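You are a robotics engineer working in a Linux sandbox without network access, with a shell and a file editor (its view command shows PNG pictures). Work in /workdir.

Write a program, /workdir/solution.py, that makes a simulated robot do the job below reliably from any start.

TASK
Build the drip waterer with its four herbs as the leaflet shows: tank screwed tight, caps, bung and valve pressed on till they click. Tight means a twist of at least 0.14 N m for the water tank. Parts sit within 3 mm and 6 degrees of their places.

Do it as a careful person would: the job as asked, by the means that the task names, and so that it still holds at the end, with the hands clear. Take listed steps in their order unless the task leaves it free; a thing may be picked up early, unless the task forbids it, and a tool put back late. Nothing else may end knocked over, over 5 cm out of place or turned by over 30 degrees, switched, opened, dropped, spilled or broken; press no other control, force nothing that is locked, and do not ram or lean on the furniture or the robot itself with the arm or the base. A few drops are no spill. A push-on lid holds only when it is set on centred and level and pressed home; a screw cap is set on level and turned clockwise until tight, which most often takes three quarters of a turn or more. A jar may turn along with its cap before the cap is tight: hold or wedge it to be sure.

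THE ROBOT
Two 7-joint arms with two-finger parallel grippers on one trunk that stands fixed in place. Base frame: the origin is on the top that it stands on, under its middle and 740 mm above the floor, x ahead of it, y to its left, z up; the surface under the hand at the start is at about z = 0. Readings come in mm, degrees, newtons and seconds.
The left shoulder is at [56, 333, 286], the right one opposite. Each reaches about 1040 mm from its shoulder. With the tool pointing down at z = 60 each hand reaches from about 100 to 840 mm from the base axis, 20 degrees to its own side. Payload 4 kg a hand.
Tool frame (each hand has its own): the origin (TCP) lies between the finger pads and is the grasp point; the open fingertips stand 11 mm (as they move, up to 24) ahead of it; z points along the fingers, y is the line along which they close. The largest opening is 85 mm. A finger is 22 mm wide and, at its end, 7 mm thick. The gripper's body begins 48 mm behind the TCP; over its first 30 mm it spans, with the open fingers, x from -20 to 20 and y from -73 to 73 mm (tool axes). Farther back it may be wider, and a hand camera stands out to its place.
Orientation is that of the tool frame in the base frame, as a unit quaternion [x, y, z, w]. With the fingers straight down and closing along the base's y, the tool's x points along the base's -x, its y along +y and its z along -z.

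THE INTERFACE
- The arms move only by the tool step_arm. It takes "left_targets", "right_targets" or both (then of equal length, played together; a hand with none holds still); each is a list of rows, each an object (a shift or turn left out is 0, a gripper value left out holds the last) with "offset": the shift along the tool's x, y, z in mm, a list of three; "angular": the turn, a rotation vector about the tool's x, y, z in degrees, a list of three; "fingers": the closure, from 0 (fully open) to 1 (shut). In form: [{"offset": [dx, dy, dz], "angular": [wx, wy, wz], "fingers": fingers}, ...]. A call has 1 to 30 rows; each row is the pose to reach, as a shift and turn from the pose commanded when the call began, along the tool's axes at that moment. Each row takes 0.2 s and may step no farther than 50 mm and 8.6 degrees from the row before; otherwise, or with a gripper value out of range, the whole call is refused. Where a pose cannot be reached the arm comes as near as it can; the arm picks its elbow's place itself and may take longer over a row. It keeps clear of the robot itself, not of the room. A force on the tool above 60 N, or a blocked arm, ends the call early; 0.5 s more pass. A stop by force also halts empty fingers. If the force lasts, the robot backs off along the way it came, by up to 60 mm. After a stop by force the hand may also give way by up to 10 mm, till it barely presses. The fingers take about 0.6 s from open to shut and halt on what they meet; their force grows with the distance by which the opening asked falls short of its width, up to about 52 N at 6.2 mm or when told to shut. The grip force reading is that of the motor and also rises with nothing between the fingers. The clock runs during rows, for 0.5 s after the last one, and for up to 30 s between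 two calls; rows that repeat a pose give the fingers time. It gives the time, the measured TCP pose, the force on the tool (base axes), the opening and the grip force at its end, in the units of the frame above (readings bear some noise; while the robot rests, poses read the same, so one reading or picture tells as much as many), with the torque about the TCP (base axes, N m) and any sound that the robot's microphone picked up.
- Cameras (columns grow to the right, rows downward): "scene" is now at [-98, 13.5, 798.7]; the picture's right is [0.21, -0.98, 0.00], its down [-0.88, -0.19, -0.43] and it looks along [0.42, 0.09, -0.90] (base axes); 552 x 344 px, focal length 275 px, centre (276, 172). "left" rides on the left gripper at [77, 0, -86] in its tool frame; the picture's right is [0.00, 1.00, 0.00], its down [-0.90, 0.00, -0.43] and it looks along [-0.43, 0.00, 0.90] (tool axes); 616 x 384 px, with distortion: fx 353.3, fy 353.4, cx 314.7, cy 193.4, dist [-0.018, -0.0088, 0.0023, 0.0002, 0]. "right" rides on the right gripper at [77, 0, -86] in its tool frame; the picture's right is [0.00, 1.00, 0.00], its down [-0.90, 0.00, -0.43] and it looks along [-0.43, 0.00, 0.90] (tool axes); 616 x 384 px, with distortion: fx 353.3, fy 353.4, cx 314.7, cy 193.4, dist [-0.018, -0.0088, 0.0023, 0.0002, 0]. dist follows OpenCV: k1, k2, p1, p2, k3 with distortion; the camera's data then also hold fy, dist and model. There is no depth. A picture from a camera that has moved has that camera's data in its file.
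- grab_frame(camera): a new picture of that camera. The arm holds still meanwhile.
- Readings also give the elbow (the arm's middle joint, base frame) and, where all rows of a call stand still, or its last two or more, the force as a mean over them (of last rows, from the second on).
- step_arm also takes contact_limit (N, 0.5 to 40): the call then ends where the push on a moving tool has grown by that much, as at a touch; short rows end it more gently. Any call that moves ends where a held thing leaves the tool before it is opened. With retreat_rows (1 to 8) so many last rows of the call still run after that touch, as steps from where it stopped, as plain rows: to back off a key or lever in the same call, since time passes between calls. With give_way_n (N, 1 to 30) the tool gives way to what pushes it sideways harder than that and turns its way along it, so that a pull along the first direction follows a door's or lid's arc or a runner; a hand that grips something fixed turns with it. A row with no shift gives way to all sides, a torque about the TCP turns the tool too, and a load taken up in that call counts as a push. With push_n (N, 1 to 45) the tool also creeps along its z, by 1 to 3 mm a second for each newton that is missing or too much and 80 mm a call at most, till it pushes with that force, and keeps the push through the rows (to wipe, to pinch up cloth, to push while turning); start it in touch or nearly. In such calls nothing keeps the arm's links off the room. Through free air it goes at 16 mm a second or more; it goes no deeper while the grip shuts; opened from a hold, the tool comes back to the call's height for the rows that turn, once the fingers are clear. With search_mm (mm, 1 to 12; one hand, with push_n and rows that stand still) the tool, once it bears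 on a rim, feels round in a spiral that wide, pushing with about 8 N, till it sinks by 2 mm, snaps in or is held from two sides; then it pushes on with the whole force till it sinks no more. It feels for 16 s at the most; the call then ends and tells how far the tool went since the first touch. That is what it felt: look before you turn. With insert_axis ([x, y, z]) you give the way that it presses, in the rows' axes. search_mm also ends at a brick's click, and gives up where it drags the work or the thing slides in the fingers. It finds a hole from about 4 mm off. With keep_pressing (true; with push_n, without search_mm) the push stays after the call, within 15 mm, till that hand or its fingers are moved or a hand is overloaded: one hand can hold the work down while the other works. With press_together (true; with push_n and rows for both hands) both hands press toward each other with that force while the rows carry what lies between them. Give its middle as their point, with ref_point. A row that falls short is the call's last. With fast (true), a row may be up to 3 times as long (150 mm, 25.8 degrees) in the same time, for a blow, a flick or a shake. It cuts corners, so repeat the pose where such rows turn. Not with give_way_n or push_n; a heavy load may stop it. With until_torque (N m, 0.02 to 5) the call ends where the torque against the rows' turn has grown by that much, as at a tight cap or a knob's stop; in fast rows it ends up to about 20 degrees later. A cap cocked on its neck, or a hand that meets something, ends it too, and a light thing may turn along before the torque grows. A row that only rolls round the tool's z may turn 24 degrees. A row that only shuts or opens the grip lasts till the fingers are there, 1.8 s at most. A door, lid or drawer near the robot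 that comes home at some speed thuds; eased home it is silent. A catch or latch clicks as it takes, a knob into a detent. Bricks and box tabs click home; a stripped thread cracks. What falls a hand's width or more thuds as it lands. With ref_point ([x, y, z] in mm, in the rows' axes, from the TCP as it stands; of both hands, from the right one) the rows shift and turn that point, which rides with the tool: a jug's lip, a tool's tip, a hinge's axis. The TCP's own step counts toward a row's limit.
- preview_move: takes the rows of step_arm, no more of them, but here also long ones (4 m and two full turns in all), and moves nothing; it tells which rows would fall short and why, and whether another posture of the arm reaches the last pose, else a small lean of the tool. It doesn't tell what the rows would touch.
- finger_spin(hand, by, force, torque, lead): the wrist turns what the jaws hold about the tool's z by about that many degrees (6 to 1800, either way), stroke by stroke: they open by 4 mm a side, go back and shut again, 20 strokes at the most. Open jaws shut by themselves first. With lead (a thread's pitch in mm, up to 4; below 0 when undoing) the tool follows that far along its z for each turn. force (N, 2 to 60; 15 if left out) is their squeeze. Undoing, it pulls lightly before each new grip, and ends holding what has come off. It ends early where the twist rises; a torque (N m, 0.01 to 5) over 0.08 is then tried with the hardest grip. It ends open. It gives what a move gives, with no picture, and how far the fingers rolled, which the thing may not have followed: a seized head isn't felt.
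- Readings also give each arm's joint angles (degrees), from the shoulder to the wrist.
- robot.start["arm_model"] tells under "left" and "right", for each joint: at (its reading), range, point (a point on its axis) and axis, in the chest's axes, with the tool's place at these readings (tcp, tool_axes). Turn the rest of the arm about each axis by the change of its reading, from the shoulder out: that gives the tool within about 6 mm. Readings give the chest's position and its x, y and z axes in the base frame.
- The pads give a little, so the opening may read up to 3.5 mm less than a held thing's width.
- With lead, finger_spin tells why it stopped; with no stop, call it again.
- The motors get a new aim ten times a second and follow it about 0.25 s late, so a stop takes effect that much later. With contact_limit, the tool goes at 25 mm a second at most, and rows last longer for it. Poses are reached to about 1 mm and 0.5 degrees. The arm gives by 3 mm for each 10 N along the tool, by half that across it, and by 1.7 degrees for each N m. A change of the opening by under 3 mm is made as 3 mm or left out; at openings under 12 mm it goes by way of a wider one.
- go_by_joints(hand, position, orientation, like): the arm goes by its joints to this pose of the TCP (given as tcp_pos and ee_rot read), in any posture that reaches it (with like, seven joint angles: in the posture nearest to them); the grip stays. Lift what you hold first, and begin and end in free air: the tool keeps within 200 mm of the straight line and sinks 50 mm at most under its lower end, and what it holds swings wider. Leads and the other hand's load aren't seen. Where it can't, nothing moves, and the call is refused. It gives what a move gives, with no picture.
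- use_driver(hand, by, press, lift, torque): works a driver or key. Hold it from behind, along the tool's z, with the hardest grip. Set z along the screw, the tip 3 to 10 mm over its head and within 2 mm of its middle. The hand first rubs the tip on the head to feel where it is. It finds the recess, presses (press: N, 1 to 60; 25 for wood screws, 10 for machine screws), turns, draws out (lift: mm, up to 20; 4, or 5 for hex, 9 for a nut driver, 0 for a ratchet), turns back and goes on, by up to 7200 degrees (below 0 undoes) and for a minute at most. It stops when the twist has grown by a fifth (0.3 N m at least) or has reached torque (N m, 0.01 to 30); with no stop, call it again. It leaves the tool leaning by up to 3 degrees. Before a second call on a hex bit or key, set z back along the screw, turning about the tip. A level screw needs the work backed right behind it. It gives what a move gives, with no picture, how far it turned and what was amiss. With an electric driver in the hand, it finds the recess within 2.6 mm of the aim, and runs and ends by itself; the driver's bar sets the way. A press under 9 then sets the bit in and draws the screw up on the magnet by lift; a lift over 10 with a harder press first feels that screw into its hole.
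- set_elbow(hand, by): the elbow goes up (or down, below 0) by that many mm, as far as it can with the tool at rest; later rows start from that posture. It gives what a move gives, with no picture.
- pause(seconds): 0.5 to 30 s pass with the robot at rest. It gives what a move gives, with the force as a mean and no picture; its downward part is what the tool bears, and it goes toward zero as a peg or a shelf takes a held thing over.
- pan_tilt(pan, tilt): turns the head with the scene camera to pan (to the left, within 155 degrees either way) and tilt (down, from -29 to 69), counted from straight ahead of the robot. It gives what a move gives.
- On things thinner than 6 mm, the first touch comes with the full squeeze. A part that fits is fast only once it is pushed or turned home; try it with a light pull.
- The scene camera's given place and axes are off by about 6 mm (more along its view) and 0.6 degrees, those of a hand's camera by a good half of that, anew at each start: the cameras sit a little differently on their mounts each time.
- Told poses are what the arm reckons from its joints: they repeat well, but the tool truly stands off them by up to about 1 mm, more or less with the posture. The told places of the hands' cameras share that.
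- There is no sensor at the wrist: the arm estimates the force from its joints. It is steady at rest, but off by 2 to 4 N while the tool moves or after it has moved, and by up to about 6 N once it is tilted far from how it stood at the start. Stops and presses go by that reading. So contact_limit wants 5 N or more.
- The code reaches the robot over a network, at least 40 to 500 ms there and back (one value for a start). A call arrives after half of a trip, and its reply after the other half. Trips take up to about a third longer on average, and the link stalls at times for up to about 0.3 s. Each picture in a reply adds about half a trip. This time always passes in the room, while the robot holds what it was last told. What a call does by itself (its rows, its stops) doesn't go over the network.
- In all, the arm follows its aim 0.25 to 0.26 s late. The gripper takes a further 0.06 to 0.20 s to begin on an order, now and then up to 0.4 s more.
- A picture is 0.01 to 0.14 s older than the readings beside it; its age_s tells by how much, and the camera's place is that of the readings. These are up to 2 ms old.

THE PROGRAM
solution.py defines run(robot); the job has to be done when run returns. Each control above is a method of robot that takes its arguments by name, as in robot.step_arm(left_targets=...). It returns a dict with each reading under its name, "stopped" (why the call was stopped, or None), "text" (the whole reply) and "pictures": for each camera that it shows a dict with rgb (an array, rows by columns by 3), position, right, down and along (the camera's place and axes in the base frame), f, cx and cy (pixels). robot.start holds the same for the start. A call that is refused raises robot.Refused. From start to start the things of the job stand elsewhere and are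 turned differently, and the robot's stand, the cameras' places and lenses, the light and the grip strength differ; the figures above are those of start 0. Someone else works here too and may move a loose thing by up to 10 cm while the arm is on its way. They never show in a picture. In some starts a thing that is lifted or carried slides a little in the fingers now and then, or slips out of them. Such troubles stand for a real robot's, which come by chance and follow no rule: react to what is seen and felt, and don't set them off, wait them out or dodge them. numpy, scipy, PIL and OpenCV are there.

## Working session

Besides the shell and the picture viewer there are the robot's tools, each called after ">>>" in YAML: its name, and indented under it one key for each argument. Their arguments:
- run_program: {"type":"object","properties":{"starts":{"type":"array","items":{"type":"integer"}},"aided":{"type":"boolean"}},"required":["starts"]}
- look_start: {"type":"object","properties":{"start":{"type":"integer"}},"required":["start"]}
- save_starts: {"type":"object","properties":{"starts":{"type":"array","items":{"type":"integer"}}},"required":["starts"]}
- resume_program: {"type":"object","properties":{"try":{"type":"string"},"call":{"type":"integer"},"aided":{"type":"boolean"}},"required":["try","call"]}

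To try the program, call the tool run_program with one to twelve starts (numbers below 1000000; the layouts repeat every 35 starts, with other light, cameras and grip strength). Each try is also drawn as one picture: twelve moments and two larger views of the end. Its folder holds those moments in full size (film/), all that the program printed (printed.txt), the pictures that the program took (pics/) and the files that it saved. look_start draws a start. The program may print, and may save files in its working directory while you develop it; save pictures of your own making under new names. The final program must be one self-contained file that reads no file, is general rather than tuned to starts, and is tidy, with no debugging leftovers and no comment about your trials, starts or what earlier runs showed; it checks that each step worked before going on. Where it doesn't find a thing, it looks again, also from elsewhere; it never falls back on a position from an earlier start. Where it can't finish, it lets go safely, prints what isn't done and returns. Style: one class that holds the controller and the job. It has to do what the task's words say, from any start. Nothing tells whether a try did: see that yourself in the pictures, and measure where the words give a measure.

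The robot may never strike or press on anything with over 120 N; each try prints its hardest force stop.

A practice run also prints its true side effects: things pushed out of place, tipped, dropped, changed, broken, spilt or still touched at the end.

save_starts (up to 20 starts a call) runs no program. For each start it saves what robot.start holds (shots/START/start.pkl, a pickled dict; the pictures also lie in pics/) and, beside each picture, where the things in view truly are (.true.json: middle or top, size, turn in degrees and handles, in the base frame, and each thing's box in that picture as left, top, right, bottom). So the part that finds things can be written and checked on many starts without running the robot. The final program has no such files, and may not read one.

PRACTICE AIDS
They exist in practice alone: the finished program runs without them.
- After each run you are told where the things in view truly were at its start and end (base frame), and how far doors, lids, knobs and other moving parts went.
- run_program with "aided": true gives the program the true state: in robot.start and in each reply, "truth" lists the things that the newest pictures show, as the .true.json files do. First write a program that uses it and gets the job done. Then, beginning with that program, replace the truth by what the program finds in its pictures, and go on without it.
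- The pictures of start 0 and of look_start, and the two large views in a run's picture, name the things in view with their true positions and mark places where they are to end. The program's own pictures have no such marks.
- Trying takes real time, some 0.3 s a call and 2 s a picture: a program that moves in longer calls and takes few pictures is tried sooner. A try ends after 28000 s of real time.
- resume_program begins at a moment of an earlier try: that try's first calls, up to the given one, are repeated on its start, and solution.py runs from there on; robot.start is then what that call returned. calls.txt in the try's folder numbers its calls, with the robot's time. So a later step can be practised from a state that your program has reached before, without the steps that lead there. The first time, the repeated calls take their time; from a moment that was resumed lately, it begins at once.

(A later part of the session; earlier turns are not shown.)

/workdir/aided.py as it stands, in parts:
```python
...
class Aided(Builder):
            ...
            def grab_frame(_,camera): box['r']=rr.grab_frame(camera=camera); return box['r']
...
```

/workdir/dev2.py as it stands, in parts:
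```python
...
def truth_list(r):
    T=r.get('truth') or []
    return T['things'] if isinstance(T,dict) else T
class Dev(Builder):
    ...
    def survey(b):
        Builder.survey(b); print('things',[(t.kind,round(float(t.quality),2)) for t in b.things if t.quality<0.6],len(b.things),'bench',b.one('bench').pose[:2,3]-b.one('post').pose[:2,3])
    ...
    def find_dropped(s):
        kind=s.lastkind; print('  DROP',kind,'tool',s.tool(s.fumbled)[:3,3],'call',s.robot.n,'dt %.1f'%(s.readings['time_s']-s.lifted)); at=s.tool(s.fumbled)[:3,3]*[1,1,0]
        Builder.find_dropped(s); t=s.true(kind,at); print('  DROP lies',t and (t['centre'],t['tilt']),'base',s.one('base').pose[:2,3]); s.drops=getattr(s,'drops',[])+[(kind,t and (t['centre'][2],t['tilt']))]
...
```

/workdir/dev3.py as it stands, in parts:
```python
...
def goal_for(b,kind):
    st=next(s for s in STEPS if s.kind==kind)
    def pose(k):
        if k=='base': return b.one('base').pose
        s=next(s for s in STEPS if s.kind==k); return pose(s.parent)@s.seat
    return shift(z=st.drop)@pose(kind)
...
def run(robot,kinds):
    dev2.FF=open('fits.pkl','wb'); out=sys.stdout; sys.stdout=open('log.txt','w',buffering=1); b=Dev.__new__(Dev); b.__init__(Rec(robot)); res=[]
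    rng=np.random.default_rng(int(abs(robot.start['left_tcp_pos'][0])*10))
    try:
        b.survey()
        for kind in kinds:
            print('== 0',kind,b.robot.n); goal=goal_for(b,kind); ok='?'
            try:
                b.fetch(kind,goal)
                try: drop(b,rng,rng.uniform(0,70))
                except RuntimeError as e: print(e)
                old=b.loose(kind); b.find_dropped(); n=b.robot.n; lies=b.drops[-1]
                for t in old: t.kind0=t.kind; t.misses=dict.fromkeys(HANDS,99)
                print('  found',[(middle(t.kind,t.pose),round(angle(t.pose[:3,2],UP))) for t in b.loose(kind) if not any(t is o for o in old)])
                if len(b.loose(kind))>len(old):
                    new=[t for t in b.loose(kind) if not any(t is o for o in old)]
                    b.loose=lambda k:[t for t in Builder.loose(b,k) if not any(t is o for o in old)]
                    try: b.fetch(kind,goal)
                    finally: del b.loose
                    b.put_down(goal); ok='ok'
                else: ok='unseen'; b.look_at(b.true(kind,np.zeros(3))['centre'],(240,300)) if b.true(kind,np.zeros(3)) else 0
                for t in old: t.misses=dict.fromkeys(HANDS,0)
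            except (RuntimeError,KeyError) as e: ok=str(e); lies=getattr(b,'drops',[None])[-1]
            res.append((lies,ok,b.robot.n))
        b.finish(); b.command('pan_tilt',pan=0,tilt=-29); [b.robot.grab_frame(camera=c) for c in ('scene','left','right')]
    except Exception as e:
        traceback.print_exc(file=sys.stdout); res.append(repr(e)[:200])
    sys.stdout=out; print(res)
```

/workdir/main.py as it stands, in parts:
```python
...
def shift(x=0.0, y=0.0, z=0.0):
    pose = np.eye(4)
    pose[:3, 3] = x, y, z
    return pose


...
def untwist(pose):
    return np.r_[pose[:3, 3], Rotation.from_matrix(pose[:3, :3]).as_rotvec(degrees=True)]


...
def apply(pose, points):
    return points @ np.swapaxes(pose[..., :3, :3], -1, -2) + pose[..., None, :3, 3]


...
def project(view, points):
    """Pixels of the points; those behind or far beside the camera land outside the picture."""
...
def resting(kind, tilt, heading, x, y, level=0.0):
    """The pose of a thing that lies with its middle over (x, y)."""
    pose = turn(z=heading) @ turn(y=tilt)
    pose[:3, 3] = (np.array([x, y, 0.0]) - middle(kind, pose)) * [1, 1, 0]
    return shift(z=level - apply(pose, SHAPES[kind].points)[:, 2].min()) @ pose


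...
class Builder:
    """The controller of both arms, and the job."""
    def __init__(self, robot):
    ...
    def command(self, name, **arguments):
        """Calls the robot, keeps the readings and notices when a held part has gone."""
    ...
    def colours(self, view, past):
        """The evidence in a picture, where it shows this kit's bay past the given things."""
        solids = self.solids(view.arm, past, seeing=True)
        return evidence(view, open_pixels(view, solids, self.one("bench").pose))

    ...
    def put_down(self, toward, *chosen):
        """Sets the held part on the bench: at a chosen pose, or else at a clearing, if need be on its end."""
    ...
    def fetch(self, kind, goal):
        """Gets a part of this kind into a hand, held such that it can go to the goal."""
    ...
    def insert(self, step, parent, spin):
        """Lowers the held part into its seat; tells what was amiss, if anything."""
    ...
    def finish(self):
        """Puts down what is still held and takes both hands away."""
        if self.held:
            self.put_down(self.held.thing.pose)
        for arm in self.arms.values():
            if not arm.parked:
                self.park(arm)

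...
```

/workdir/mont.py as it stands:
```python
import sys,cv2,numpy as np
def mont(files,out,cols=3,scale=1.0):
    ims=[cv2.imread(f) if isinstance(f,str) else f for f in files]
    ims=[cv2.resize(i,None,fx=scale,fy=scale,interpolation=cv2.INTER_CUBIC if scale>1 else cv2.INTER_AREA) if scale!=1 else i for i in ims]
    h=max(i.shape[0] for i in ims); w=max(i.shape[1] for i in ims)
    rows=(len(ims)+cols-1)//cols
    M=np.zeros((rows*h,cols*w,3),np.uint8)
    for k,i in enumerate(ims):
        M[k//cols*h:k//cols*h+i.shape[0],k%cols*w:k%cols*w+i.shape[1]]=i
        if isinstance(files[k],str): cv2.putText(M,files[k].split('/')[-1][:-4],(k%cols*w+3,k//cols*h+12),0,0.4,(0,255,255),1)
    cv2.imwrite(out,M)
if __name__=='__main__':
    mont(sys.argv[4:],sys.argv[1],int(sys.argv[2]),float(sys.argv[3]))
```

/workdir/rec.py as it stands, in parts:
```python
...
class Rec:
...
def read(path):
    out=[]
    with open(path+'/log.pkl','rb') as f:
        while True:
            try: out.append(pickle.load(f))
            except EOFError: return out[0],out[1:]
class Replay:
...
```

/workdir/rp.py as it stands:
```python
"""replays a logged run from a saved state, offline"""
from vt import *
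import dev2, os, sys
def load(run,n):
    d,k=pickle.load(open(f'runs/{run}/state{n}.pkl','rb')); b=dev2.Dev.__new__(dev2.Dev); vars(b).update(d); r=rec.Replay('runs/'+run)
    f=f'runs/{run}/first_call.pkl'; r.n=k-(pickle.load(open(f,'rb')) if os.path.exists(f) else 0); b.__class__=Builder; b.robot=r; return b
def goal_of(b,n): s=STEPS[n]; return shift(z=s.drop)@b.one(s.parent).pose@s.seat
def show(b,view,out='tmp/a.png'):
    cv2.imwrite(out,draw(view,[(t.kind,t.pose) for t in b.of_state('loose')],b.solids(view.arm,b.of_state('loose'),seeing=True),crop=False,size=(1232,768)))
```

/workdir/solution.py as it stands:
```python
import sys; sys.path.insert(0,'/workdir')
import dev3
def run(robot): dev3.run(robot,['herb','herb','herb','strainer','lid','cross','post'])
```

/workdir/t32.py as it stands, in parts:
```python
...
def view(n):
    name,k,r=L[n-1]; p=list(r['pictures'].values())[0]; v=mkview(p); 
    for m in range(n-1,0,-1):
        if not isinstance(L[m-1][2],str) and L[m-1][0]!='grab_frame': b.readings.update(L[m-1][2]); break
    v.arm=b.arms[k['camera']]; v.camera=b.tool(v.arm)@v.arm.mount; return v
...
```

```bash
cd /workdir && python3 - <<'E'
import rec, dev2, numpy as np, cv2
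from mont import mont
ims=[]
for run,a in (('036_start2',181),('036_start18',335)):
    st,L=rec.read('/workdir/runs/'+run); last=None
    for n,(name,k,r) in enumerate(L,1):
        if name=='grab_frame':
            T=[(t['centre'],t['yaw'],t['tilt']) for t in dev2.truth_list(r) if 'cross' in t['name']]
            if T and T!=last: print(run,n,T); last=T
            if n==a: ims.append(r['pictures'][k['camera']]['rgb'][:,:,::-1])
        elif a<n<a+5: print(n,[ (x,r[x]) for x in r if 'grip_force' in x], r['text'][:0])
mont(ims,'tmp/a.png',2)
E
grep -h "picked" runs/035_start{10,13,37,41}/log.txt | grep "o 3[78]"; python3 - <<'E'
import sys; sys.path.insert(0,'/workdir')
import rec
for run in ('035_start13','035_start10'):
    st,L=rec.read('/workdir/runs/'+run); k0=0
    for n,(name,k,r) in enumerate(L,1):
        if name=='step_arm' and not isinstance(r,str):
            h='left' if 'left_targets' in k else 'right'
            if 37.5<r[h+'_opening']<38.6 and k0<2: k0+=1; print(run,n,r[h+'_tcp_pos'],r[h+'_opening'],r[h+'_grip_force'],r[h+'_wrist_force'])
E
```

```text
036_start2 2 [([317.0, 294.0, 21.0], -1.0, 0)]
182 [('left_grip_force', 0.2), ('right_grip_force', 0.0)] 
183 [('left_grip_force', 0.1), ('right_grip_force', 0.0)] 
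184 [('left_grip_force', 0.0), ('right_grip_force', 50.2)] 
185 [('left_grip_force', 0.1), ('right_grip_force', 0.1)] 
036_start2 192 [([316.0, 299.0, 21.0], -1.0, 0)]
036_start18 2 [([317.0, -143.0, 21.0], 91.0, 0)]
336 [('left_grip_force', 0.0), ('right_grip_force', 0.0)] 
337 [('left_grip_force', 0.1), ('right_grip_force', 0.0)] 
338 [('left_grip_force', 50.1), ('right_grip_force', 0.1)] 
339 [('left_grip_force', 0.2), ('right_grip_force', 0.0)] 
036_start18 357 [([306.0, -149.0, 21.0], 90.0, 0)]
   picked True o 38.1 tilt 15
   picked True o 38.0 tilt 1
   picked True o 38.0 tilt 0
   picked True o 38.2 tilt 0
035_start13 263 [240.9, 301.2, 45.0] 38.0 52.2 [-1.9, -0.2, 0.6]
035_start13 264 [241.9, 301.4, 140.7] 38.0 53.3 [-3.2, 1.8, -1.9]
035_start10 270 [182.6, -181.5, 46.7] 38.1 52.1 [1.1, -0.6, -0.1]
035_start10 271 [186.0, -170.4, 141.8] 38.1 52.4 [1.3, 1.6, -2.6]
```

```bash
cd /workdir && cat > dev4.py <<'E'
"""repeated picks of the cross"""
import dev2
from dev2 import *
from dev3 import goal_for
def run(robot):
    dev2.FF=open('fits.pkl','wb'); out=sys.stdout; sys.stdout=open('log.txt','w',buffering=1); b=Dev.__new__(Dev); b.__init__(Rec(robot)); res=[]
    try:
        b.survey(); goal=goal_for(b,'cross')
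        for k in range(14):
            print('== 0 cross',b.robot.n)
            try:
                b.fetch('cross',goal); g=b.held.grip; lean=np.degrees(np.arctan2(g[2,0],-g[2,2])); th=b.held.thing; home=shift(z=0)@resting('cross',0,untwist(th.pose)[5]+25,*(first[:2] if k else th.pose[:2,3])); first=home[:3,3]
                b.put_down(goal,home); res.append(f'{lean:.0f}')
            except RuntimeError as e:
                print(e); res.append('SLIP')
                if b.fumbled: b.find_dropped()
        b.finish(); b.command('pan_tilt',pan=0,tilt=-29); [b.robot.grab_frame(camera=c) for c in ('scene','left','right')]
    except Exception as e:
        traceback.print_exc(file=sys.stdout); res.append(repr(e)[:200])
    sys.stdout=out; print(res)
E
printf "import sys; sys.path.insert(0,'/workdir')\nfrom dev4 import run\n" > solution.py
```

```text
(no output)
```

>>> run_program:
  starts: [2,18,15]
  aided: true

```text
start 2: the program ran to its end; ended at 654 s after 295 calls; force stops 0; side effects: none; picture: runs/037_start2/film.png
truly, at the start (base frame, mm): waterer base middle [309.0, 50.0, 22.0], turned -90.0 degrees; square post middle [462.0, -255.0, 79.0], turned -90.0 degrees; pipe cross middle [317.0, 294.0, 21.0], turned -1.0 degrees; potted herb middle [52.0, -116.0, 42.0], turned -7.0 degrees; dripper middle [446.0, 100.0, 6.0], turned 139.0 degrees; potted herb middle [104.0, 59.0, 42.0], turned -163.0 degrees; dripper middle [240.0, -286.0, 6.0], turned 160.0 degrees; potted herb middle [298.0, -108.0, 42.0], turned -82.0 degrees; dripper middle [342.0, -200.0, 6.0], turned -171.0 degrees; potted herb middle [222.0, -205.0, 42.0], turned -166.0 degrees; dripper middle [508.0, -273.0, 6.0], turned 59.0 degrees; tank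 strainer middle [517.0, 329.0, 16.0], turned 4.0 degrees; tank lid middle [450.0, 203.0, 15.0], turned -87.0 degrees; dripper cap middle [323.0, -349.0, 10.0], turned 6.0 degrees; dripper cap middle [158.0, -239.0, 10.0], turned -15.0 degrees; dripper cap middle [292.0, -196.0, 10.0], turned 108.0 degrees
truly, at the end (base frame, mm): 
['-0', '0', '-0', '-15', '-0', '-0', '-0', '0', '-0', '-0', 'SLIP', '-0', '0', '0']

start 18: the program ran to its end; ended at 532 s after 260 calls; force stops 0; side effects: none; picture: runs/037_start18/film.png
truly, at the start (base frame, mm): waterer base middle [309.0, -350.0, 22.0], turned -90.0 degrees; square post middle [462.0, -655.0, 79.0], turned -90.0 degrees; pipe cross middle [317.0, -143.0, 21.0], turned 91.0 degrees; potted herb middle [122.0, -447.0, 42.0], turned -135.0 degrees; dripper middle [200.0, -577.0, 6.0], turned -143.0 degrees; potted herb middle [57.0, -564.0, 42.0], turned -91.0 degrees; dripper middle [464.0, -462.0, 6.0], turned 146.0 degrees; potted herb middle [326.0, -619.0, 42.0], turned 116.0 degrees; dripper middle [247.0, -770.0, 6.0], turned 122.0 degrees; potted herb middle [227.0, -642.0, 42.0], turned 97.0 degrees; dripper middle [416.0, -795.0, 6.0], turned -2.0 degrees; tank strainer middle [430.0, 51.0, 16.0], turned -84.0 degrees; tank lid middle [488.0, -45.0, 15.0], turned -146.0 degrees; dripper cap middle [86.0, -673.0, 10.0], turned 96.0 degrees; dripper cap middle [318.0, -818.0, 10.0], turned 77.0 degrees; dripper cap middle [338.0, -556.0, 10.0], turned 2.0 degrees
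truly, at the end (base frame, mm): 
['-0', '0', '0', 'SLIP', '-0', '0', '0', '0', '15', '15', '15', '15', '15', '15']

start 15: the program ran to its end; ended at 661 s after 338 calls; force stops 0; side effects: none; picture: runs/037_start15/film.png
truly, at the start (base frame, mm): waterer base middle [309.0, 131.0, 22.0], turned -85.0 degrees; square post middle [462.0, -155.0, 79.0], turned -90.0 degrees; pipe cross middle [241.0, 340.0, 21.0], turned -173.0 degrees; potted herb middle [237.0, -184.0, 42.0], turned 24.0 degrees; dripper middle [351.0, 312.0, 6.0], turned -7.0 degrees; potted herb middle [321.0, -193.0, 42.0], turned -139.0 degrees; dripper middle [215.0, -266.0, 6.0], turned 123.0 degrees; potted herb middle [313.0, -65.0, 42.0], turned -158.0 degrees; dripper middle [463.0, -303.0, 6.0], turned 102.0 degrees; potted herb middle [36.0, -138.0, 42.0], turned 29.0 degrees; dripper middle [215.0, -117.0, 6.0], turned -116.0 degrees; tank strainer middle [469.0, 478.0, 16.0], turned -3.0 degrees; tank lid middle [432.0, 311.0, 15.0], turned -75.0 degrees; dripper cap middle [85.0, 128.0, 10.0], turned -64.0 degrees; dripper cap middle [458.0, 85.0, 10.0], turned -30.0 degrees; dripper cap middle [120.0, -41.0, 10.0], turned 136.0 degrees
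truly, at the end (base frame, mm): 
['15', '15', '15', '0', '-0', '-0', '15', '15', '15', '15', '15', '15', '0', '-0']
```

```bash
cd /workdir && cat > t77.py <<'E'
import rec, dev2, numpy as np, cv2, pickle
from mont import mont
def frames(run):
    with open(f'runs/{run}/log.pkl','rb') as f:
        pickle.load(f); n=0
        while True:
            try: name,k,r=pickle.load(f)
            except EOFError: return
            n+=1
            if name=='grab_frame' and k['camera']!='scene': yield n,r['pictures'][k['camera']],dev2.truth_list(r)
def pic(p,t): 
    im=(255*(p['rgb'][:,:,::-1]/255.)**0.8).astype('uint8').copy(); cv2.putText(im,t,(3,16),0,0.6,(0,255,255),2); return im
if __name__=='__main__':
    last=None; ims=[]
    for n,p,T in frames('036_start0'):
        L=[(t['centre'],t['tilt']) for t in T if 'lid' in t['name']]
        if L and (L!=last or 350<n<420): print(n,L); last=L; im=pic(p,str(n)); ims.append(im) if n>350 else 0
    ims=ims[-2:]
    for run in ('036_start0','036_start2','036_start15','036_start18'):
        F=[(n,p) for n,p,T in frames(run) if any('post' in t['name'] and t['tilt']>60 for t in T)]
        ims+=[pic(p,f'{run} {n}') for n,p in F[:1]]
    mont(ims,'tmp/a.png',2)
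E
python3 t77.py
```

```text
16 [([574.0, 410.0, 15.0], 0)]
353 [([574.0, 410.0, 15.0], 0)]
371 [([574.0, 410.0, 15.0], 0)]
382 [([574.0, 410.0, 15.0], 0)]
385 [([574.0, 410.0, 15.0], 0)]
392 [([574.0, 410.0, 15.0], 0)]
397 [([574.0, 410.0, 15.0], 0)]
400 [([574.0, 410.0, 15.0], 0)]
407 [([574.0, 410.0, 15.0], 0)]
413 [([574.0, 410.0, 15.0], 0)]
419 [([574.0, 410.0, 15.0], 0)]
```

View /workdir/tmp/a.png

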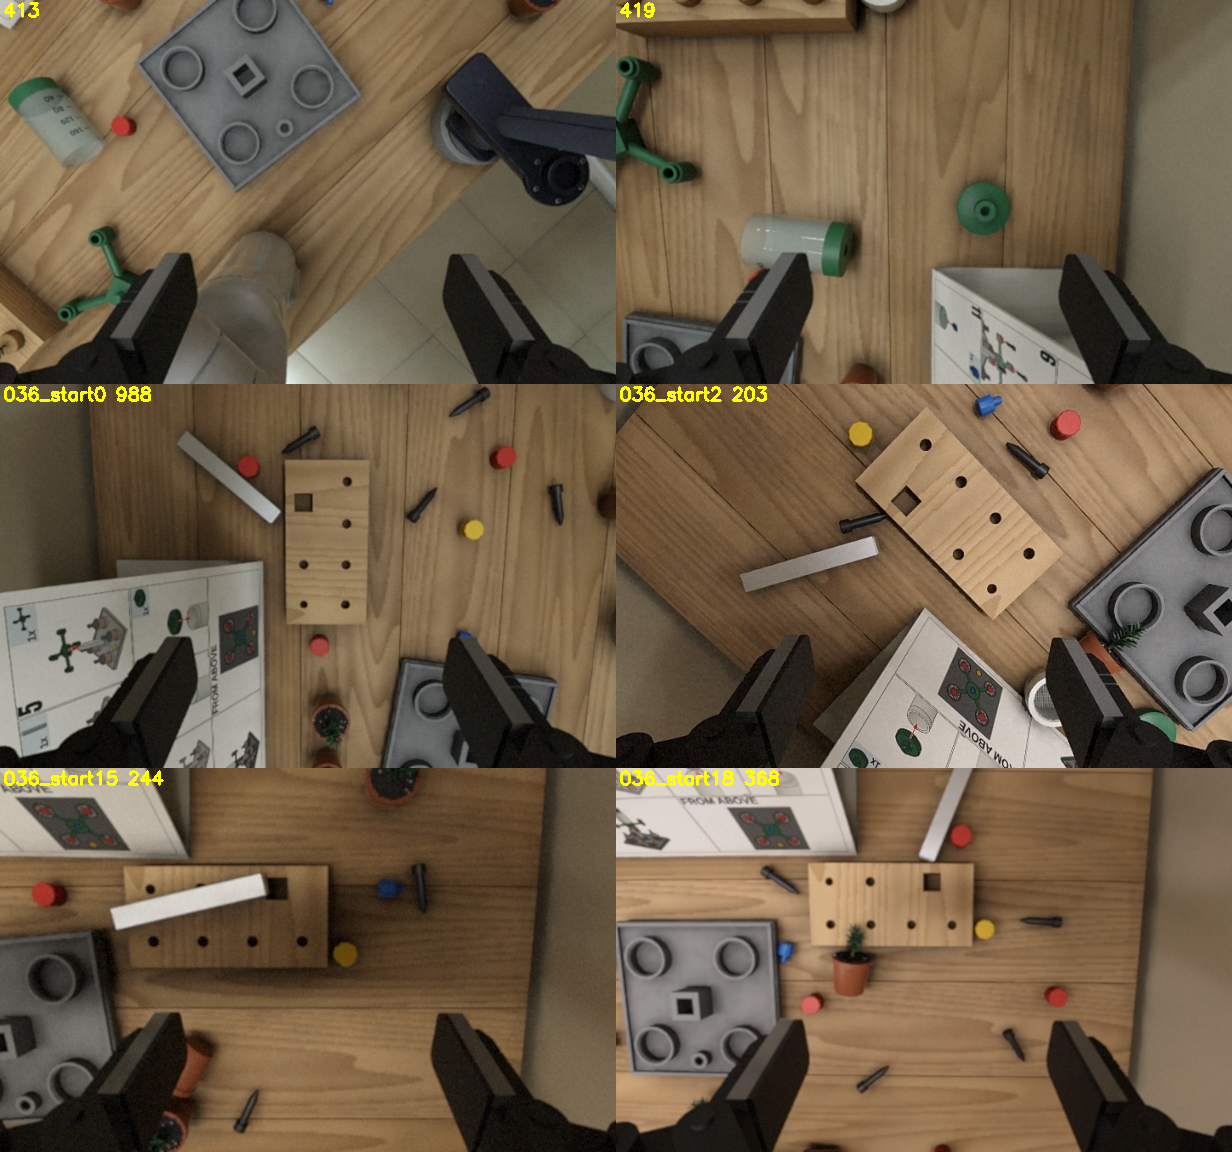

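```bash
cd /workdir && cat > t78.py <<'E'
from rp import *
from t77 import frames
run=sys.argv[1]
class B(Builder):
    def find_bench(b):
        Builder.find_bench(b); b.command('pan_tilt',pan=0,tilt=-29); b.robot.grab_frame(camera='scene')
    def find_fixture(b,kind,guess,*a):
        f=Builder.find_fixture(b,kind,guess,*a); print(kind,'guess',guess[:2,3],'found',f.pose[:2,3],untwist(f.pose)[5],f.quality,f.shown,b.robot.n)
        im=(255*(f.view.rgb[:,:,::-1]/255.)**0.8).astype('uint8').copy()
        for p in SHAPES[kind].pieces: cv2.polylines(im,[cv2.convexHull(project(f.view,apply(f.pose,p.points)).astype(np.int32))],True,(0,255,255) if p.colour else (255,0,0))
        ims.append(im); ims.append(cv2.cvtColor(np.uint8(127+127*b.colours(f.view,[])['paper']),cv2.COLOR_GRAY2BGR)); raise KeyError
ims=[]
for run in sys.argv[1:]:
    b=B(rec.Replay('runs/'+run))
    try: b.survey()
    except KeyError: pass
mont(ims,'tmp/a.png',2)
E
python3 t78.py 036_start0; python3 - <<'E'
import sys; sys.path.insert(0,'/workdir')
import os; os.chdir('/workdir')
from t77 import *
names=set()
for n,p,T in frames('036_start0'):
    names|={t['name'] for t in T}
print(names)
E
```

```text
leaflet guess [508. 182.] found [530.7 200.1] -2.0000000000000004 0.46350408 0.9671208 22
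{'rack leaflet', 'drain bung', 'corked cutting', 'potted herb', 'oak upright', 'oak rail', 'walnut peg', 'slate base', 'square post', 'waterer leaflet', 'waterer base', 'pipe cross', 'tank lid', 'water tank', 'dripper cap', 'tank strainer', 'air valve', 'dripper'}
```

View /workdir/tmp/a.png

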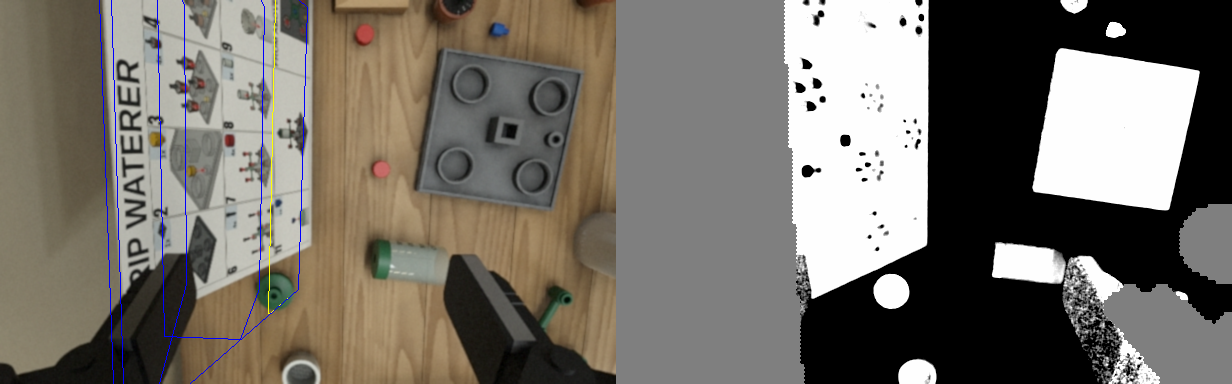

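```bash
cd /workdir; ls; wc -l src/*; cat build.py; cat src/a_geom.py src/b_kit.py
```

```text
__pycache__
aided.py
build.py
col.py
colv.py
data.py
dev.py
dev2.py
dev3.py
dev4.py
dims.py
e1.py
e2.py
e3.py
e4.py
e5.py
e6.py
e7.py
e8.py
ed.py
exp1.py
exp2.py
exp3.py
exp4.py
exp5.py
exp6.py
exp7.py
exp8.py
hard.py
held.py
kin.py
lg.sh
lib0.py
m_base.py
main.py
mock.py
mont.py
off.py
pf.py
pg.py
ph.py
pics
rec.py
rp.py
runs
shots
solution.py
src
st.py
start0
sv.py
t1.py
t10.py
t11.py
t12.py
t13.py
t14.py
t15.py
t16.py
t17.py
t18.py
t19.py
t2.py
t20.py
t21.py
t22.py
t23.py
t24.py
t25.py
t26.py
t27.py
t28.py
t29.py
t3.py
t30.py
t31.py
t32.py
t33.py
t34.py
t35.py
t36.py
t37.py
t38.py
t39.py
t4.py
t40.py
t41.py
t42.py
t43.py
t44.py
t45.py
t46.py
t47.py
t48.py
t49.py
t5.py
t50.py
t51.py
t52.py
t53.py
t54.py
t55.py
t56.py
t6.py
t60.py
t61.py
t62.py
t63.py
t64.py
t65.py
t66.py
t7.py
t70.py
t71.py
t72.py
t73.py
t74.py
t75.py
t76.py
t77.py
t78.py
t8.py
t9.py
t_room.py
tmp
tr.py
vt.py
  194 src/a_geom.py
  160 src/b_kit.py
  324 src/c_see.py
  319 src/d_arm.py
  115 src/e_look.py
  173 src/f_find.py
  142 src/g_handle.py
  353 src/h_job.py
 1780 total
import glob
open('/workdir/main.py','w').write(''.join(open(f).read() for f in sorted(glob.glob('/workdir/src/*.py'))))
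"""Builds the drip waterer in the order of its leaflet.

The head camera finds the bench; the hand cameras find every part by its colour and
measure it by fitting its outline.  Each part is then picked, measured again in the
fingers, set into its seat and checked.  Units: mm, degrees, newtons; poses are 4 x 4.
"""
import itertools
from types import SimpleNamespace as Record

import cv2
import numpy as np
from scipy.sparse.csgraph import dijkstra
from scipy.spatial.distance import cdist
from scipy.spatial.transform import Rotation

HANDS = ("right", "left")
UP = np.array([0.0, 0.0, 1.0])


# ---------------------------------------------------------------------------- geometry

def shift(x=0.0, y=0.0, z=0.0):
    pose = np.eye(4)
    pose[:3, 3] = x, y, z
    return pose


def twist(step):
    """The pose of a shift followed by a rotation vector."""
    pose = shift(*step[:3])
    pose[:3, :3] = cv2.Rodrigues(np.radians(step[3:6]))[0]
    return pose


def turn(x=0.0, y=0.0, z=0.0):
    return twist([0.0, 0.0, 0.0, x, y, z])


def untwist(pose):
    return np.r_[pose[:3, 3], Rotation.from_matrix(pose[:3, :3]).as_rotvec(degrees=True)]


def inverse(pose):
    return np.linalg.inv(pose)


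def apply(pose, points):
    return points @ np.swapaxes(pose[..., :3, :3], -1, -2) + pose[..., None, :3, 3]


def unit(vectors):
    return vectors / (np.linalg.norm(vectors, axis=-1, keepdims=True) + 1e-9)


def angle(a, b):
    return np.degrees(np.arccos(np.clip((unit(a) * unit(b)).sum(-1), -1, 1)))


def pointing(yaw, tilt):
    """A tool that points down; a positive tilt brings its camera to the low side."""
    return turn(z=yaw) @ turn(y=180.0 - tilt)


def grid(*axes):
    return np.stack(np.meshgrid(*axes, indexing="ij"), -1).reshape(-1, len(axes))


def join(records):
    """One record of arrays from several; None if there are none."""
    records = [vars(record) for record in records if record]
    return Record(**{key: np.concatenate([r[key] for r in records]) for key in records[0]}) if records else None


def circle(radius, z, sides):
    """A polygon whose sides touch the circle; with four sides, a square."""
    angles = (np.arange(sides) + 0.5) * 2 * np.pi / sides
    corner = radius / np.cos(np.pi / sides)
    return np.c_[corner * np.cos(angles), corner * np.sin(angles), np.full(sides, z)]


def box(low, high, colour=None, at=np.eye(4)):
    low, high = np.array(low, float), np.array(high, float)
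    return Record(colour=colour, points=apply(at, grid(*zip(low, high))), rounding=0.0,
                  frame=at @ shift(*(low + high) / 2), half=np.abs(high - low) / 2)


def lathe(profile, colour=None, at=np.eye(4), sides=32):
    """A convex turned piece from its (height, radius) profile."""
    heights, radii = np.array(profile, float).T
    points = np.vstack([circle(radius, z, sides) for z, radius in profile])
    return Record(colour=colour, points=apply(at, points), rounding=radii.max(),
                  frame=at @ shift(z=(heights[0] + heights[-1]) / 2),
                  half=np.array([radii.max(), radii.max(), np.ptp(heights) / 2]))


def moved(piece, pose):
    return Record(**{**vars(piece), "points": apply(pose, piece.points), "frame": pose @ piece.frame})


def rim(radius, z, colour, at=np.eye(4), sides=24, hole=False):
    """An edge on a level face, which shows more of the colour than the hole or ground beside it."""
    points = apply(at, circle(radius, z, sides))[::-1 if hole else 1]
    return Record(colour=colour, start=points, end=np.roll(points, -1, 0), normal=at[:3, 2])


def gather(placed):
    """Packs (pose, piece) pairs into arrays for distance and sight tests."""
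    return Record(into=inverse(np.array([pose @ piece.frame for pose, piece in placed])),
                  half=np.array([piece.half for _, piece in placed]),
                  rounding=np.array([piece.rounding for _, piece in placed]))


def gaps(centres, radii, solids):
    """For each set of balls (first axis) and each solid, the room between them."""
    into = solids.into[:, :3].astype(np.float32)
    flat = centres.reshape(-1, 3).astype(np.float32)
    core = (solids.half - solids.rounding[:, None] * [1, 1, 0]).astype(np.float32)
    x, y, z = (np.maximum(np.abs(flat @ into[:, k, :3].T + into[:, k, 3]) - core[:, k], 0) for k in range(3))
    side = np.maximum(np.sqrt(x * x + y * y) - solids.rounding.astype(np.float32), 0)
    apart = np.sqrt(side * side + z * z).reshape(len(centres), len(radii), len(into))
    return (apart - radii[:, None].astype(np.float32)).min(1)


def hidden(eye, points, solids, pad=0.0):
    """Which points lie behind or inside a solid, seen from the eye."""
    start = apply(solids.into, eye[None])
    way = apply(solids.into, points) - start + 1e-9
    half = solids.half[:, None] + pad
    a, b = (-half - start) / way, (half - start) / way
    enter, leave = np.minimum(a, b).max(2), np.maximum(a, b).min(2)
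    crossed = (enter < leave) & (enter < 1) & (enter > 0)
    along = -(start[..., :2] * way[..., :2]).sum(2) / (way[..., :2] ** 2).sum(2)
    nearest = start[..., :2] + np.clip(along, enter, np.minimum(leave, 1))[..., None] * way[..., :2]
    radius = np.where(solids.rounding > 0, solids.rounding + pad, np.inf)[:, None]
    return (crossed & (np.linalg.norm(nearest, axis=2) < radius)).any(0)


def balls(pieces, largest=60.0):
    """Balls that fill the pieces, as centres and radii."""
    centres, radii = [], []
    for piece in pieces:
        radius = min(piece.half.min(), largest)
        axes = [np.linspace(-room, room, int(np.ceil(room / radius - 0.1)) + 1) for room in piece.half - radius]
        inner = grid(*axes)
        if piece.rounding:
            out = np.linalg.norm(inner[:, :2], axis=1, keepdims=True) + 1e-9
            inner[:, :2] *= np.minimum(1, (piece.rounding - radius) / out)
        centres.append(apply(piece.frame, inner))
        radii.append(np.full(len(inner), radius + 0.25 * max(radius - 4, 0) * (not piece.rounding)))
    return np.vstack(centres), np.concatenate(radii)


def zyz(rotations):
    """Both sets of Euler angles of the rotations."""
    first = np.stack([np.arctan2(rotations[:, 1, 2], rotations[:, 0, 2]),
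                      np.arccos(np.clip(rotations[:, 2, 2], -1, 1)),
                      np.arctan2(rotations[:, 2, 1], -rotations[:, 2, 0])], 1)
    return first, first * [1, -1, 1] + [np.pi, 0, np.pi]


# ------------------------------------------------------------------------ the gripper

CAMERA = shift(77, 0, -86) @ turn(y=-25.5) @ turn(z=90)
PAD_HALF = 11.0
HOVER = 95.0
PATIENCE = 4
SEEN = 0.55
PARKED = np.array([0.0, -15, 0, 50, 0, 60, 0])


def fingertip(opening):
    """How far the fingertips stand ahead of the TCP."""
    return -32.85 + np.sqrt(57.15 ** 2 - (opening / 2 - 5.3) ** 2)


def fingers(opening):
    tip, inner = fingertip(opening), opening / 2
    return [box([-wide, side * (inner + near), tip - back], [wide, side * (inner + far), tip - front])
            for side in (1, -1)
            for wide, near, far, back, front in ((PAD_HALF, 0, 7, 38, 0), (8, 7, 14, 40, 6), (14, 2, 33, 54, 36))
            ] + [box([-19, side * (inner - 5), -60], [19, side * min(inner + 42, 73), tip - 48]) for side in (1, -1)]


def pad(side):
    """The pad of a fully open finger, with its rounded end."""
    piece = box([-11, side * 42.5, -27], [11, side * 49.3, 11], "black")
    piece.points = np.array([[x * mirror, side * y, z] for x, z in ((10.7, -27), (10.7, 7.5), (9.3, 9.9), (0, 10.7))
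                             for mirror in (1, -1) for y in (42.5, 49.3)])
    return piece


HAND_BODY = [box([-20, -73, -100], [20, 73, -50]), lathe([(-170, 42), (-80, 42)]),
             lathe([(-330, 50), (-150, 50)]), box([30, -17, -118], [100, 17, -80]),
             box([-58, -17, -121], [-26, 17, -81]), box([30, -47, -169], [74, 47, -137])]


# ---------------------------------------------------------------------------- the kit

CORNERS = [shift(58 * x, 58 * y) for x, y in ((1, 1), (1, -1), (-1, -1), (-1, 1))]
DRAIN = shift(x=-78)
UNDERSIDE = turn(x=180)
RACK_HOLES = [shift(-23.5, y) for y in (-72, -23.5, 25, 73.5)] + [shift(26.5, y) for y in (25, 73.5)]
POST_IN_RACK = shift(26.5, -47, 4)


def shape(pieces, rims=(), count=0, rests=(0,), falls=(), lays=(0,), square=False, grasps=(), squeeze=9.0, reach=0.0):
    """A kind of thing.

    rests: the tilts at which it can lie; falls: further ones, once it has been dropped; lays: those at which it may
    be put down; grasps: the bands (lowest and highest place, width) by which it can be held, the first for fitting
    it; reach: the lowest height on it that the fingers may cover in its seat.
    """
    points = np.vstack([piece.points for piece in pieces])
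    return Record(pieces=pieces, rims=list(rims), count=count, rests=rests, falls=falls, lays=lays, square=square,
                  grasps=grasps, squeeze=squeeze, reach=reach, points=points,
                  size=np.linalg.norm(np.ptp(points, axis=0)) / 2)


SHAPES = {
    "base": shape(
        [box([-103, -103, 0], [103, 103, 16], "plate"), box([-18, -18, 16], [18, 18, 44], "plate"),
         lathe([(16, 11), (28.5, 11)], "plate", DRAIN)]
        + [lathe([(16, 26.5), (30.5, 26.5)], "plate", at) for at in CORNERS]
        + [box([97, -104, 10], [104, 104, 20.5], "plate", turn(z=a)) for a in (0, 90, 180, 270)],
        [rim(10.2, 44, "light", sides=4, hole=True), rim(17.85, 44, "light", sides=4),
         rim(5.9, 28.5, "light", DRAIN, 12, hole=True), rim(11.05, 28.5, "light", DRAIN, 12),
         rim(98.2, 20.5, "light", sides=4, hole=True)]
        + [rim(23.2, 30.5, "light", at, hole=True) for at in CORNERS]
        + [rim(26.5, 30.5, "light", at) for at in CORNERS], square=True),
    "cross": shape(
        [box([-18.8, -18.8, 0], [18.8, 18.8, 29.7], "green"), lathe([(30, 5.2), (42, 5.2)], "green")]
        + [lathe([(24, 6.3), (72, 6.3)], "green", turn(z=a) @ shift(z=19) @ turn(y=90)) for a in (45, 135, 225, 315)]
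        + [lathe([(7.3, 11.5), (30.8, 11.5)], "green", at) for at in CORNERS]
        + [lathe([(30.8, 9), (35.7, 9)], "green", at) for at in CORNERS],
        [rim(5.7, 35.7, "light", at, 12, hole=True) for at in CORNERS],
        count=1, square=True, grasps=[(20, 30, 38.4)], reach=22),
    "tank": shape(
        [lathe([(0, 29.5), (17.5, 29.5)], "green"), lathe([(17.5, 29), (100, 29.5)], "clear")],
        [rim(29.5, 100, "clear"), rim(26.3, 100, "clear", hole=True)],
        count=1, rests=(90, 0), lays=(0, 90), grasps=[(45, 100, 59), (18, 50, 59)], squeeze=6, reach=40),
    "lid": shape(
        [lathe([(6, 29.5), (16, 29.5), (18, 11)], "green"), lathe([(0, 22.5), (6, 22.5)], "green"),
         lathe([(16, 10.7), (30, 10.7)], "green")],
        [rim(4.8, 30, "light", sides=12, hole=True)],
        count=1, falls=(180, 143), lays=(0, 60), grasps=[(18, 30, 21.4), (6, 16, 59)], squeeze=7, reach=19),
    "herb": shape(
        [lathe([(46, 21), (47, 21)], "soil"), lathe([(38.5, 25), (46, 25)], "clay"),
         lathe([(0, 18), (38.5, 22.5)], "clay"), lathe([(47, 14), (70, 14), (83, 5)], "soil")],
        [rim(21.5, 46, "clay", hole=True)],
        count=4, rests=(0, 81), grasps=[(38.5, 46, 50)], squeeze=4, reach=18),
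    "strainer": shape(
        [lathe([(16, 29.5), (31, 29.5)], "white"), lathe([(0, 25), (2, 26.5), (16, 26.5)], "white")],
        [rim(23.5, 31, "light", hole=True)],
        count=1, falls=(180, 90), lays=(0, 90), grasps=[(16, 31, 59)], squeeze=5, reach=19),
    "cap": shape(
        [lathe([(0, 12.3), (18.6, 12.3), (20, 11.5)], "red")],
        [rim(11.5, 20, "any"), rim(12.3, 0, "any", UNDERSIDE), rim(9.5, 0, "light", UNDERSIDE, hole=True)],
        count=4, rests=(0, 90, 180), lays=(0, 90), grasps=[(0, 20, 25)]),
    "bung": shape(
        [lathe([(10.3, 11.65), (23.8, 11.65), (25, 11)], "yellow"), lathe([(0, 3.6), (2, 4.8), (10.3, 4.8)], "yellow")],
        [rim(11, 25, "any"), rim(11.65, -10.3, "any", UNDERSIDE), rim(3.9, 0, "any", UNDERSIDE, 12)],
        count=1, rests=(0, 54, 90, 180), lays=(90,), grasps=[(10, 25, 24.2)], reach=11.5),
    "valve": shape(
        [lathe([(10.3, 8.7), (24, 8.7), (25, 7.8)], "blue"), lathe([(0, 3), (2.4, 4), (10.3, 4)], "blue")],
        [rim(7.8, 25, "any"), rim(8.7, -10.3, "any", UNDERSIDE), rim(3.3, 0, "any", UNDERSIDE, 12)],
        count=1, rests=(90, 0, 180), lays=(90,), grasps=[(10, 25, 18), (19, 37, 18)], reach=8),
    "dripper": shape(
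        [lathe([(42.2, 7.3), (52, 7.3)], "black"), lathe([(0.2, 1.4), (10.8, 4.8), (42.2, 4.8)], "black")],
        [rim(6.8, 52, "any")],
        count=4, rests=(86,), lays=(86,), grasps=[(42, 52, 14.6), (14, 32, 9.6), (2, 18, 9.6)], squeeze=6, reach=28),
    "post": shape(
        [lathe([(0, 8.4), (2, 10), (148, 10), (150, 8.4)], "any", sides=4)], [rim(8.4, 150, "any", sides=4)],
        rests=(90,), lays=(90,), square=True, grasps=[(115, 150, 20)], reach=90),
    "rack": shape(
        [lathe([(30, 5.5), (31, 5.5)], "hole", at, 12) for at in RACK_HOLES] + [box([-49, -97, 0], [49, 97, 30])],
        [rim(5.5, 30, "light", at, 12, hole=True) for at in RACK_HOLES]),
    "leaflet": shape(
        [box([-2, -213, 0], [2, 213, 90], "paper", turn(y=22)), box([-2, -213, 0], [14, 213, 318], at=turn(y=22)),
         box([-14, -213, 0], [2, 213, 305], at=shift(x=192) @ turn(y=-14)), box([60, -213, 0], [150, 213, 150])]),
    "bench": shape(
        [box([-800, -20, -100], [20, 2500, -2]), box([10, -100, -100], [200, 2500, 1500]),
         box([-1500, -200, -100], [200, -10, 1500]), box([-560, 1025, 0], [-285, 2500, 85]),
         box([-560, 1095, 0], [-285, 2500, 170]), box([-285, 1105, 0], [0, 2500, 320]),
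         box([-600, -20, 1150], [20, 2500, 1500])]),
    "open hand": shape(
        [pad(side) for side in (1, -1)]
        + [box([-wide, side * near, -60], [wide, side * far, front]) for side in (1, -1)
           for wide, near, far, front in ((8, 49, 58, 4), (19, 37, 73, -24))]),
    "low things": shape([box([-830, 0, 0], [0, 2500, 170])]),
    "tall things": shape([box([-270, 330, 0], [0, 2500, 320])]),
}
RACK_ON_BENCH, LEAFLET_ON_BENCH = shift(-298, 329), shift(-222, 612)
BAY = np.array([[-790, 10], [-10, 1090]])
MAST = [lathe([(0, 54), (100, 54)]), box([-125, -36, 95], [68, 36, 135]),
        lathe([(0, 26), (660, 26)], at=shift(-20, 0, 100) @ turn(y=-7))]
HEAD_ROOM = [box([-170, -60, 130], [40, 60, 620]), box([-260, -130, 620], [30, 130, 1100])]


TIGHT, PITCH = 0.28, 2.0


def step(kind, parent, seat, depth, entry, fixing=None, drop=0.0):
    """A step of the leaflet.  seat: the part's place on its parent; depth: how far it goes in; entry: the way
    that is left when it is surely in; drop: how far it slides by itself, as the fingers can't follow."""
    return Record(kind=kind, parent=parent, seat=seat, depth=depth, entry=entry, fixing=fixing, drop=drop)


STEPS = ([step("bung", "base", DRAIN @ shift(z=18.5), 10, 7.5, "press")]
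         + [step("herb", "base", at @ shift(z=16), 14.5, 10) for at in CORNERS]
         + [step("post", "base", shift(z=16), 28, 23), step("cross", "post", shift(z=132), 18, 13)]
         + [step("dripper", "cross", at @ shift(z=-6.3), 42, 26, drop=12) for at in CORNERS]
         + [step("cap", "cross", at @ shift(z=30.8), 15, 5, "press") for at in CORNERS]
         + [step("tank", "cross", shift(z=30), 12, 10, "screw"), step("strainer", "tank", shift(z=82.5), 17.5, 11),
            step("lid", "strainer", shift(z=24), 7, 3.5), step("valve", "lid", shift(z=20.5), 10, 7.5, "press")])


def hold(kind, grasp, lean, floors):
    """The tool's pose on a part at which the pads cover most of a grasp's band, and that share.

    floors: (normal, level) pairs, in the part's frame, that the fingers have to stay above.
    """
    form, (low, high, width) = SHAPES[kind], grasp
    tip = fingertip(width)
    places = grid(np.arange(-24.0, 25), np.arange(low - 25, high + 25))
    tools = np.tile(pointing(0, lean), (len(places), 1, 1))
    tools[:, [0, 2], 3] = places
    into = inverse(tools)
    band = apply(into, grid([0], [0], np.linspace(low, high, 15)))
    share = ((np.abs(band[..., 0]) < PAD_HALF - 0.5) & (np.abs(band[..., 2] - tip + 18) < 17.5)).mean(1)
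    share *= apply(into, form.points[::4])[..., 2].min(1) > -42
    tips = apply(tools, grid([-PAD_HALF, PAD_HALF], [-width / 2 - 4, width / 2 + 4], [tip]))
    for normal, level in floors:
        share *= (tips @ normal).min(1) >= level
    best = np.argmax(share - 0.004 * np.linalg.norm(band.mean(1) - [0, 0, tip - 14], axis=1))
    return tools[best], share[best]


def spun(kind, pose, lean, roll=0):
    """The poses, the same but for a turn about the part's axis, from which it can be held with this lean
    and with the jaws' line this far off level."""
    poses = pose @ np.array([turn(z=spin) for spin in range(0, 360, 90 if SHAPES[kind].square else 15)])
    tools = poses @ pointing(0, lean)
    return poses[(np.abs(np.abs(tools[:, 2, 1]) - np.sin(np.radians(roll))) < 0.12) & (tools[:, 2, 2] < 0.1)]


def withdrawn(tools, way, slant=True):
    """The tool poses, drawn back halfway between straight up and along the fingers, or else straight up."""
    tools = tools.copy()
    tools[..., :3, 3] += way * unit(UP - slant * tools[..., :3, 2])
    return tools


def above_bench(pose):
    return pose[2, :3], 2.0 - pose[2, 3]
```

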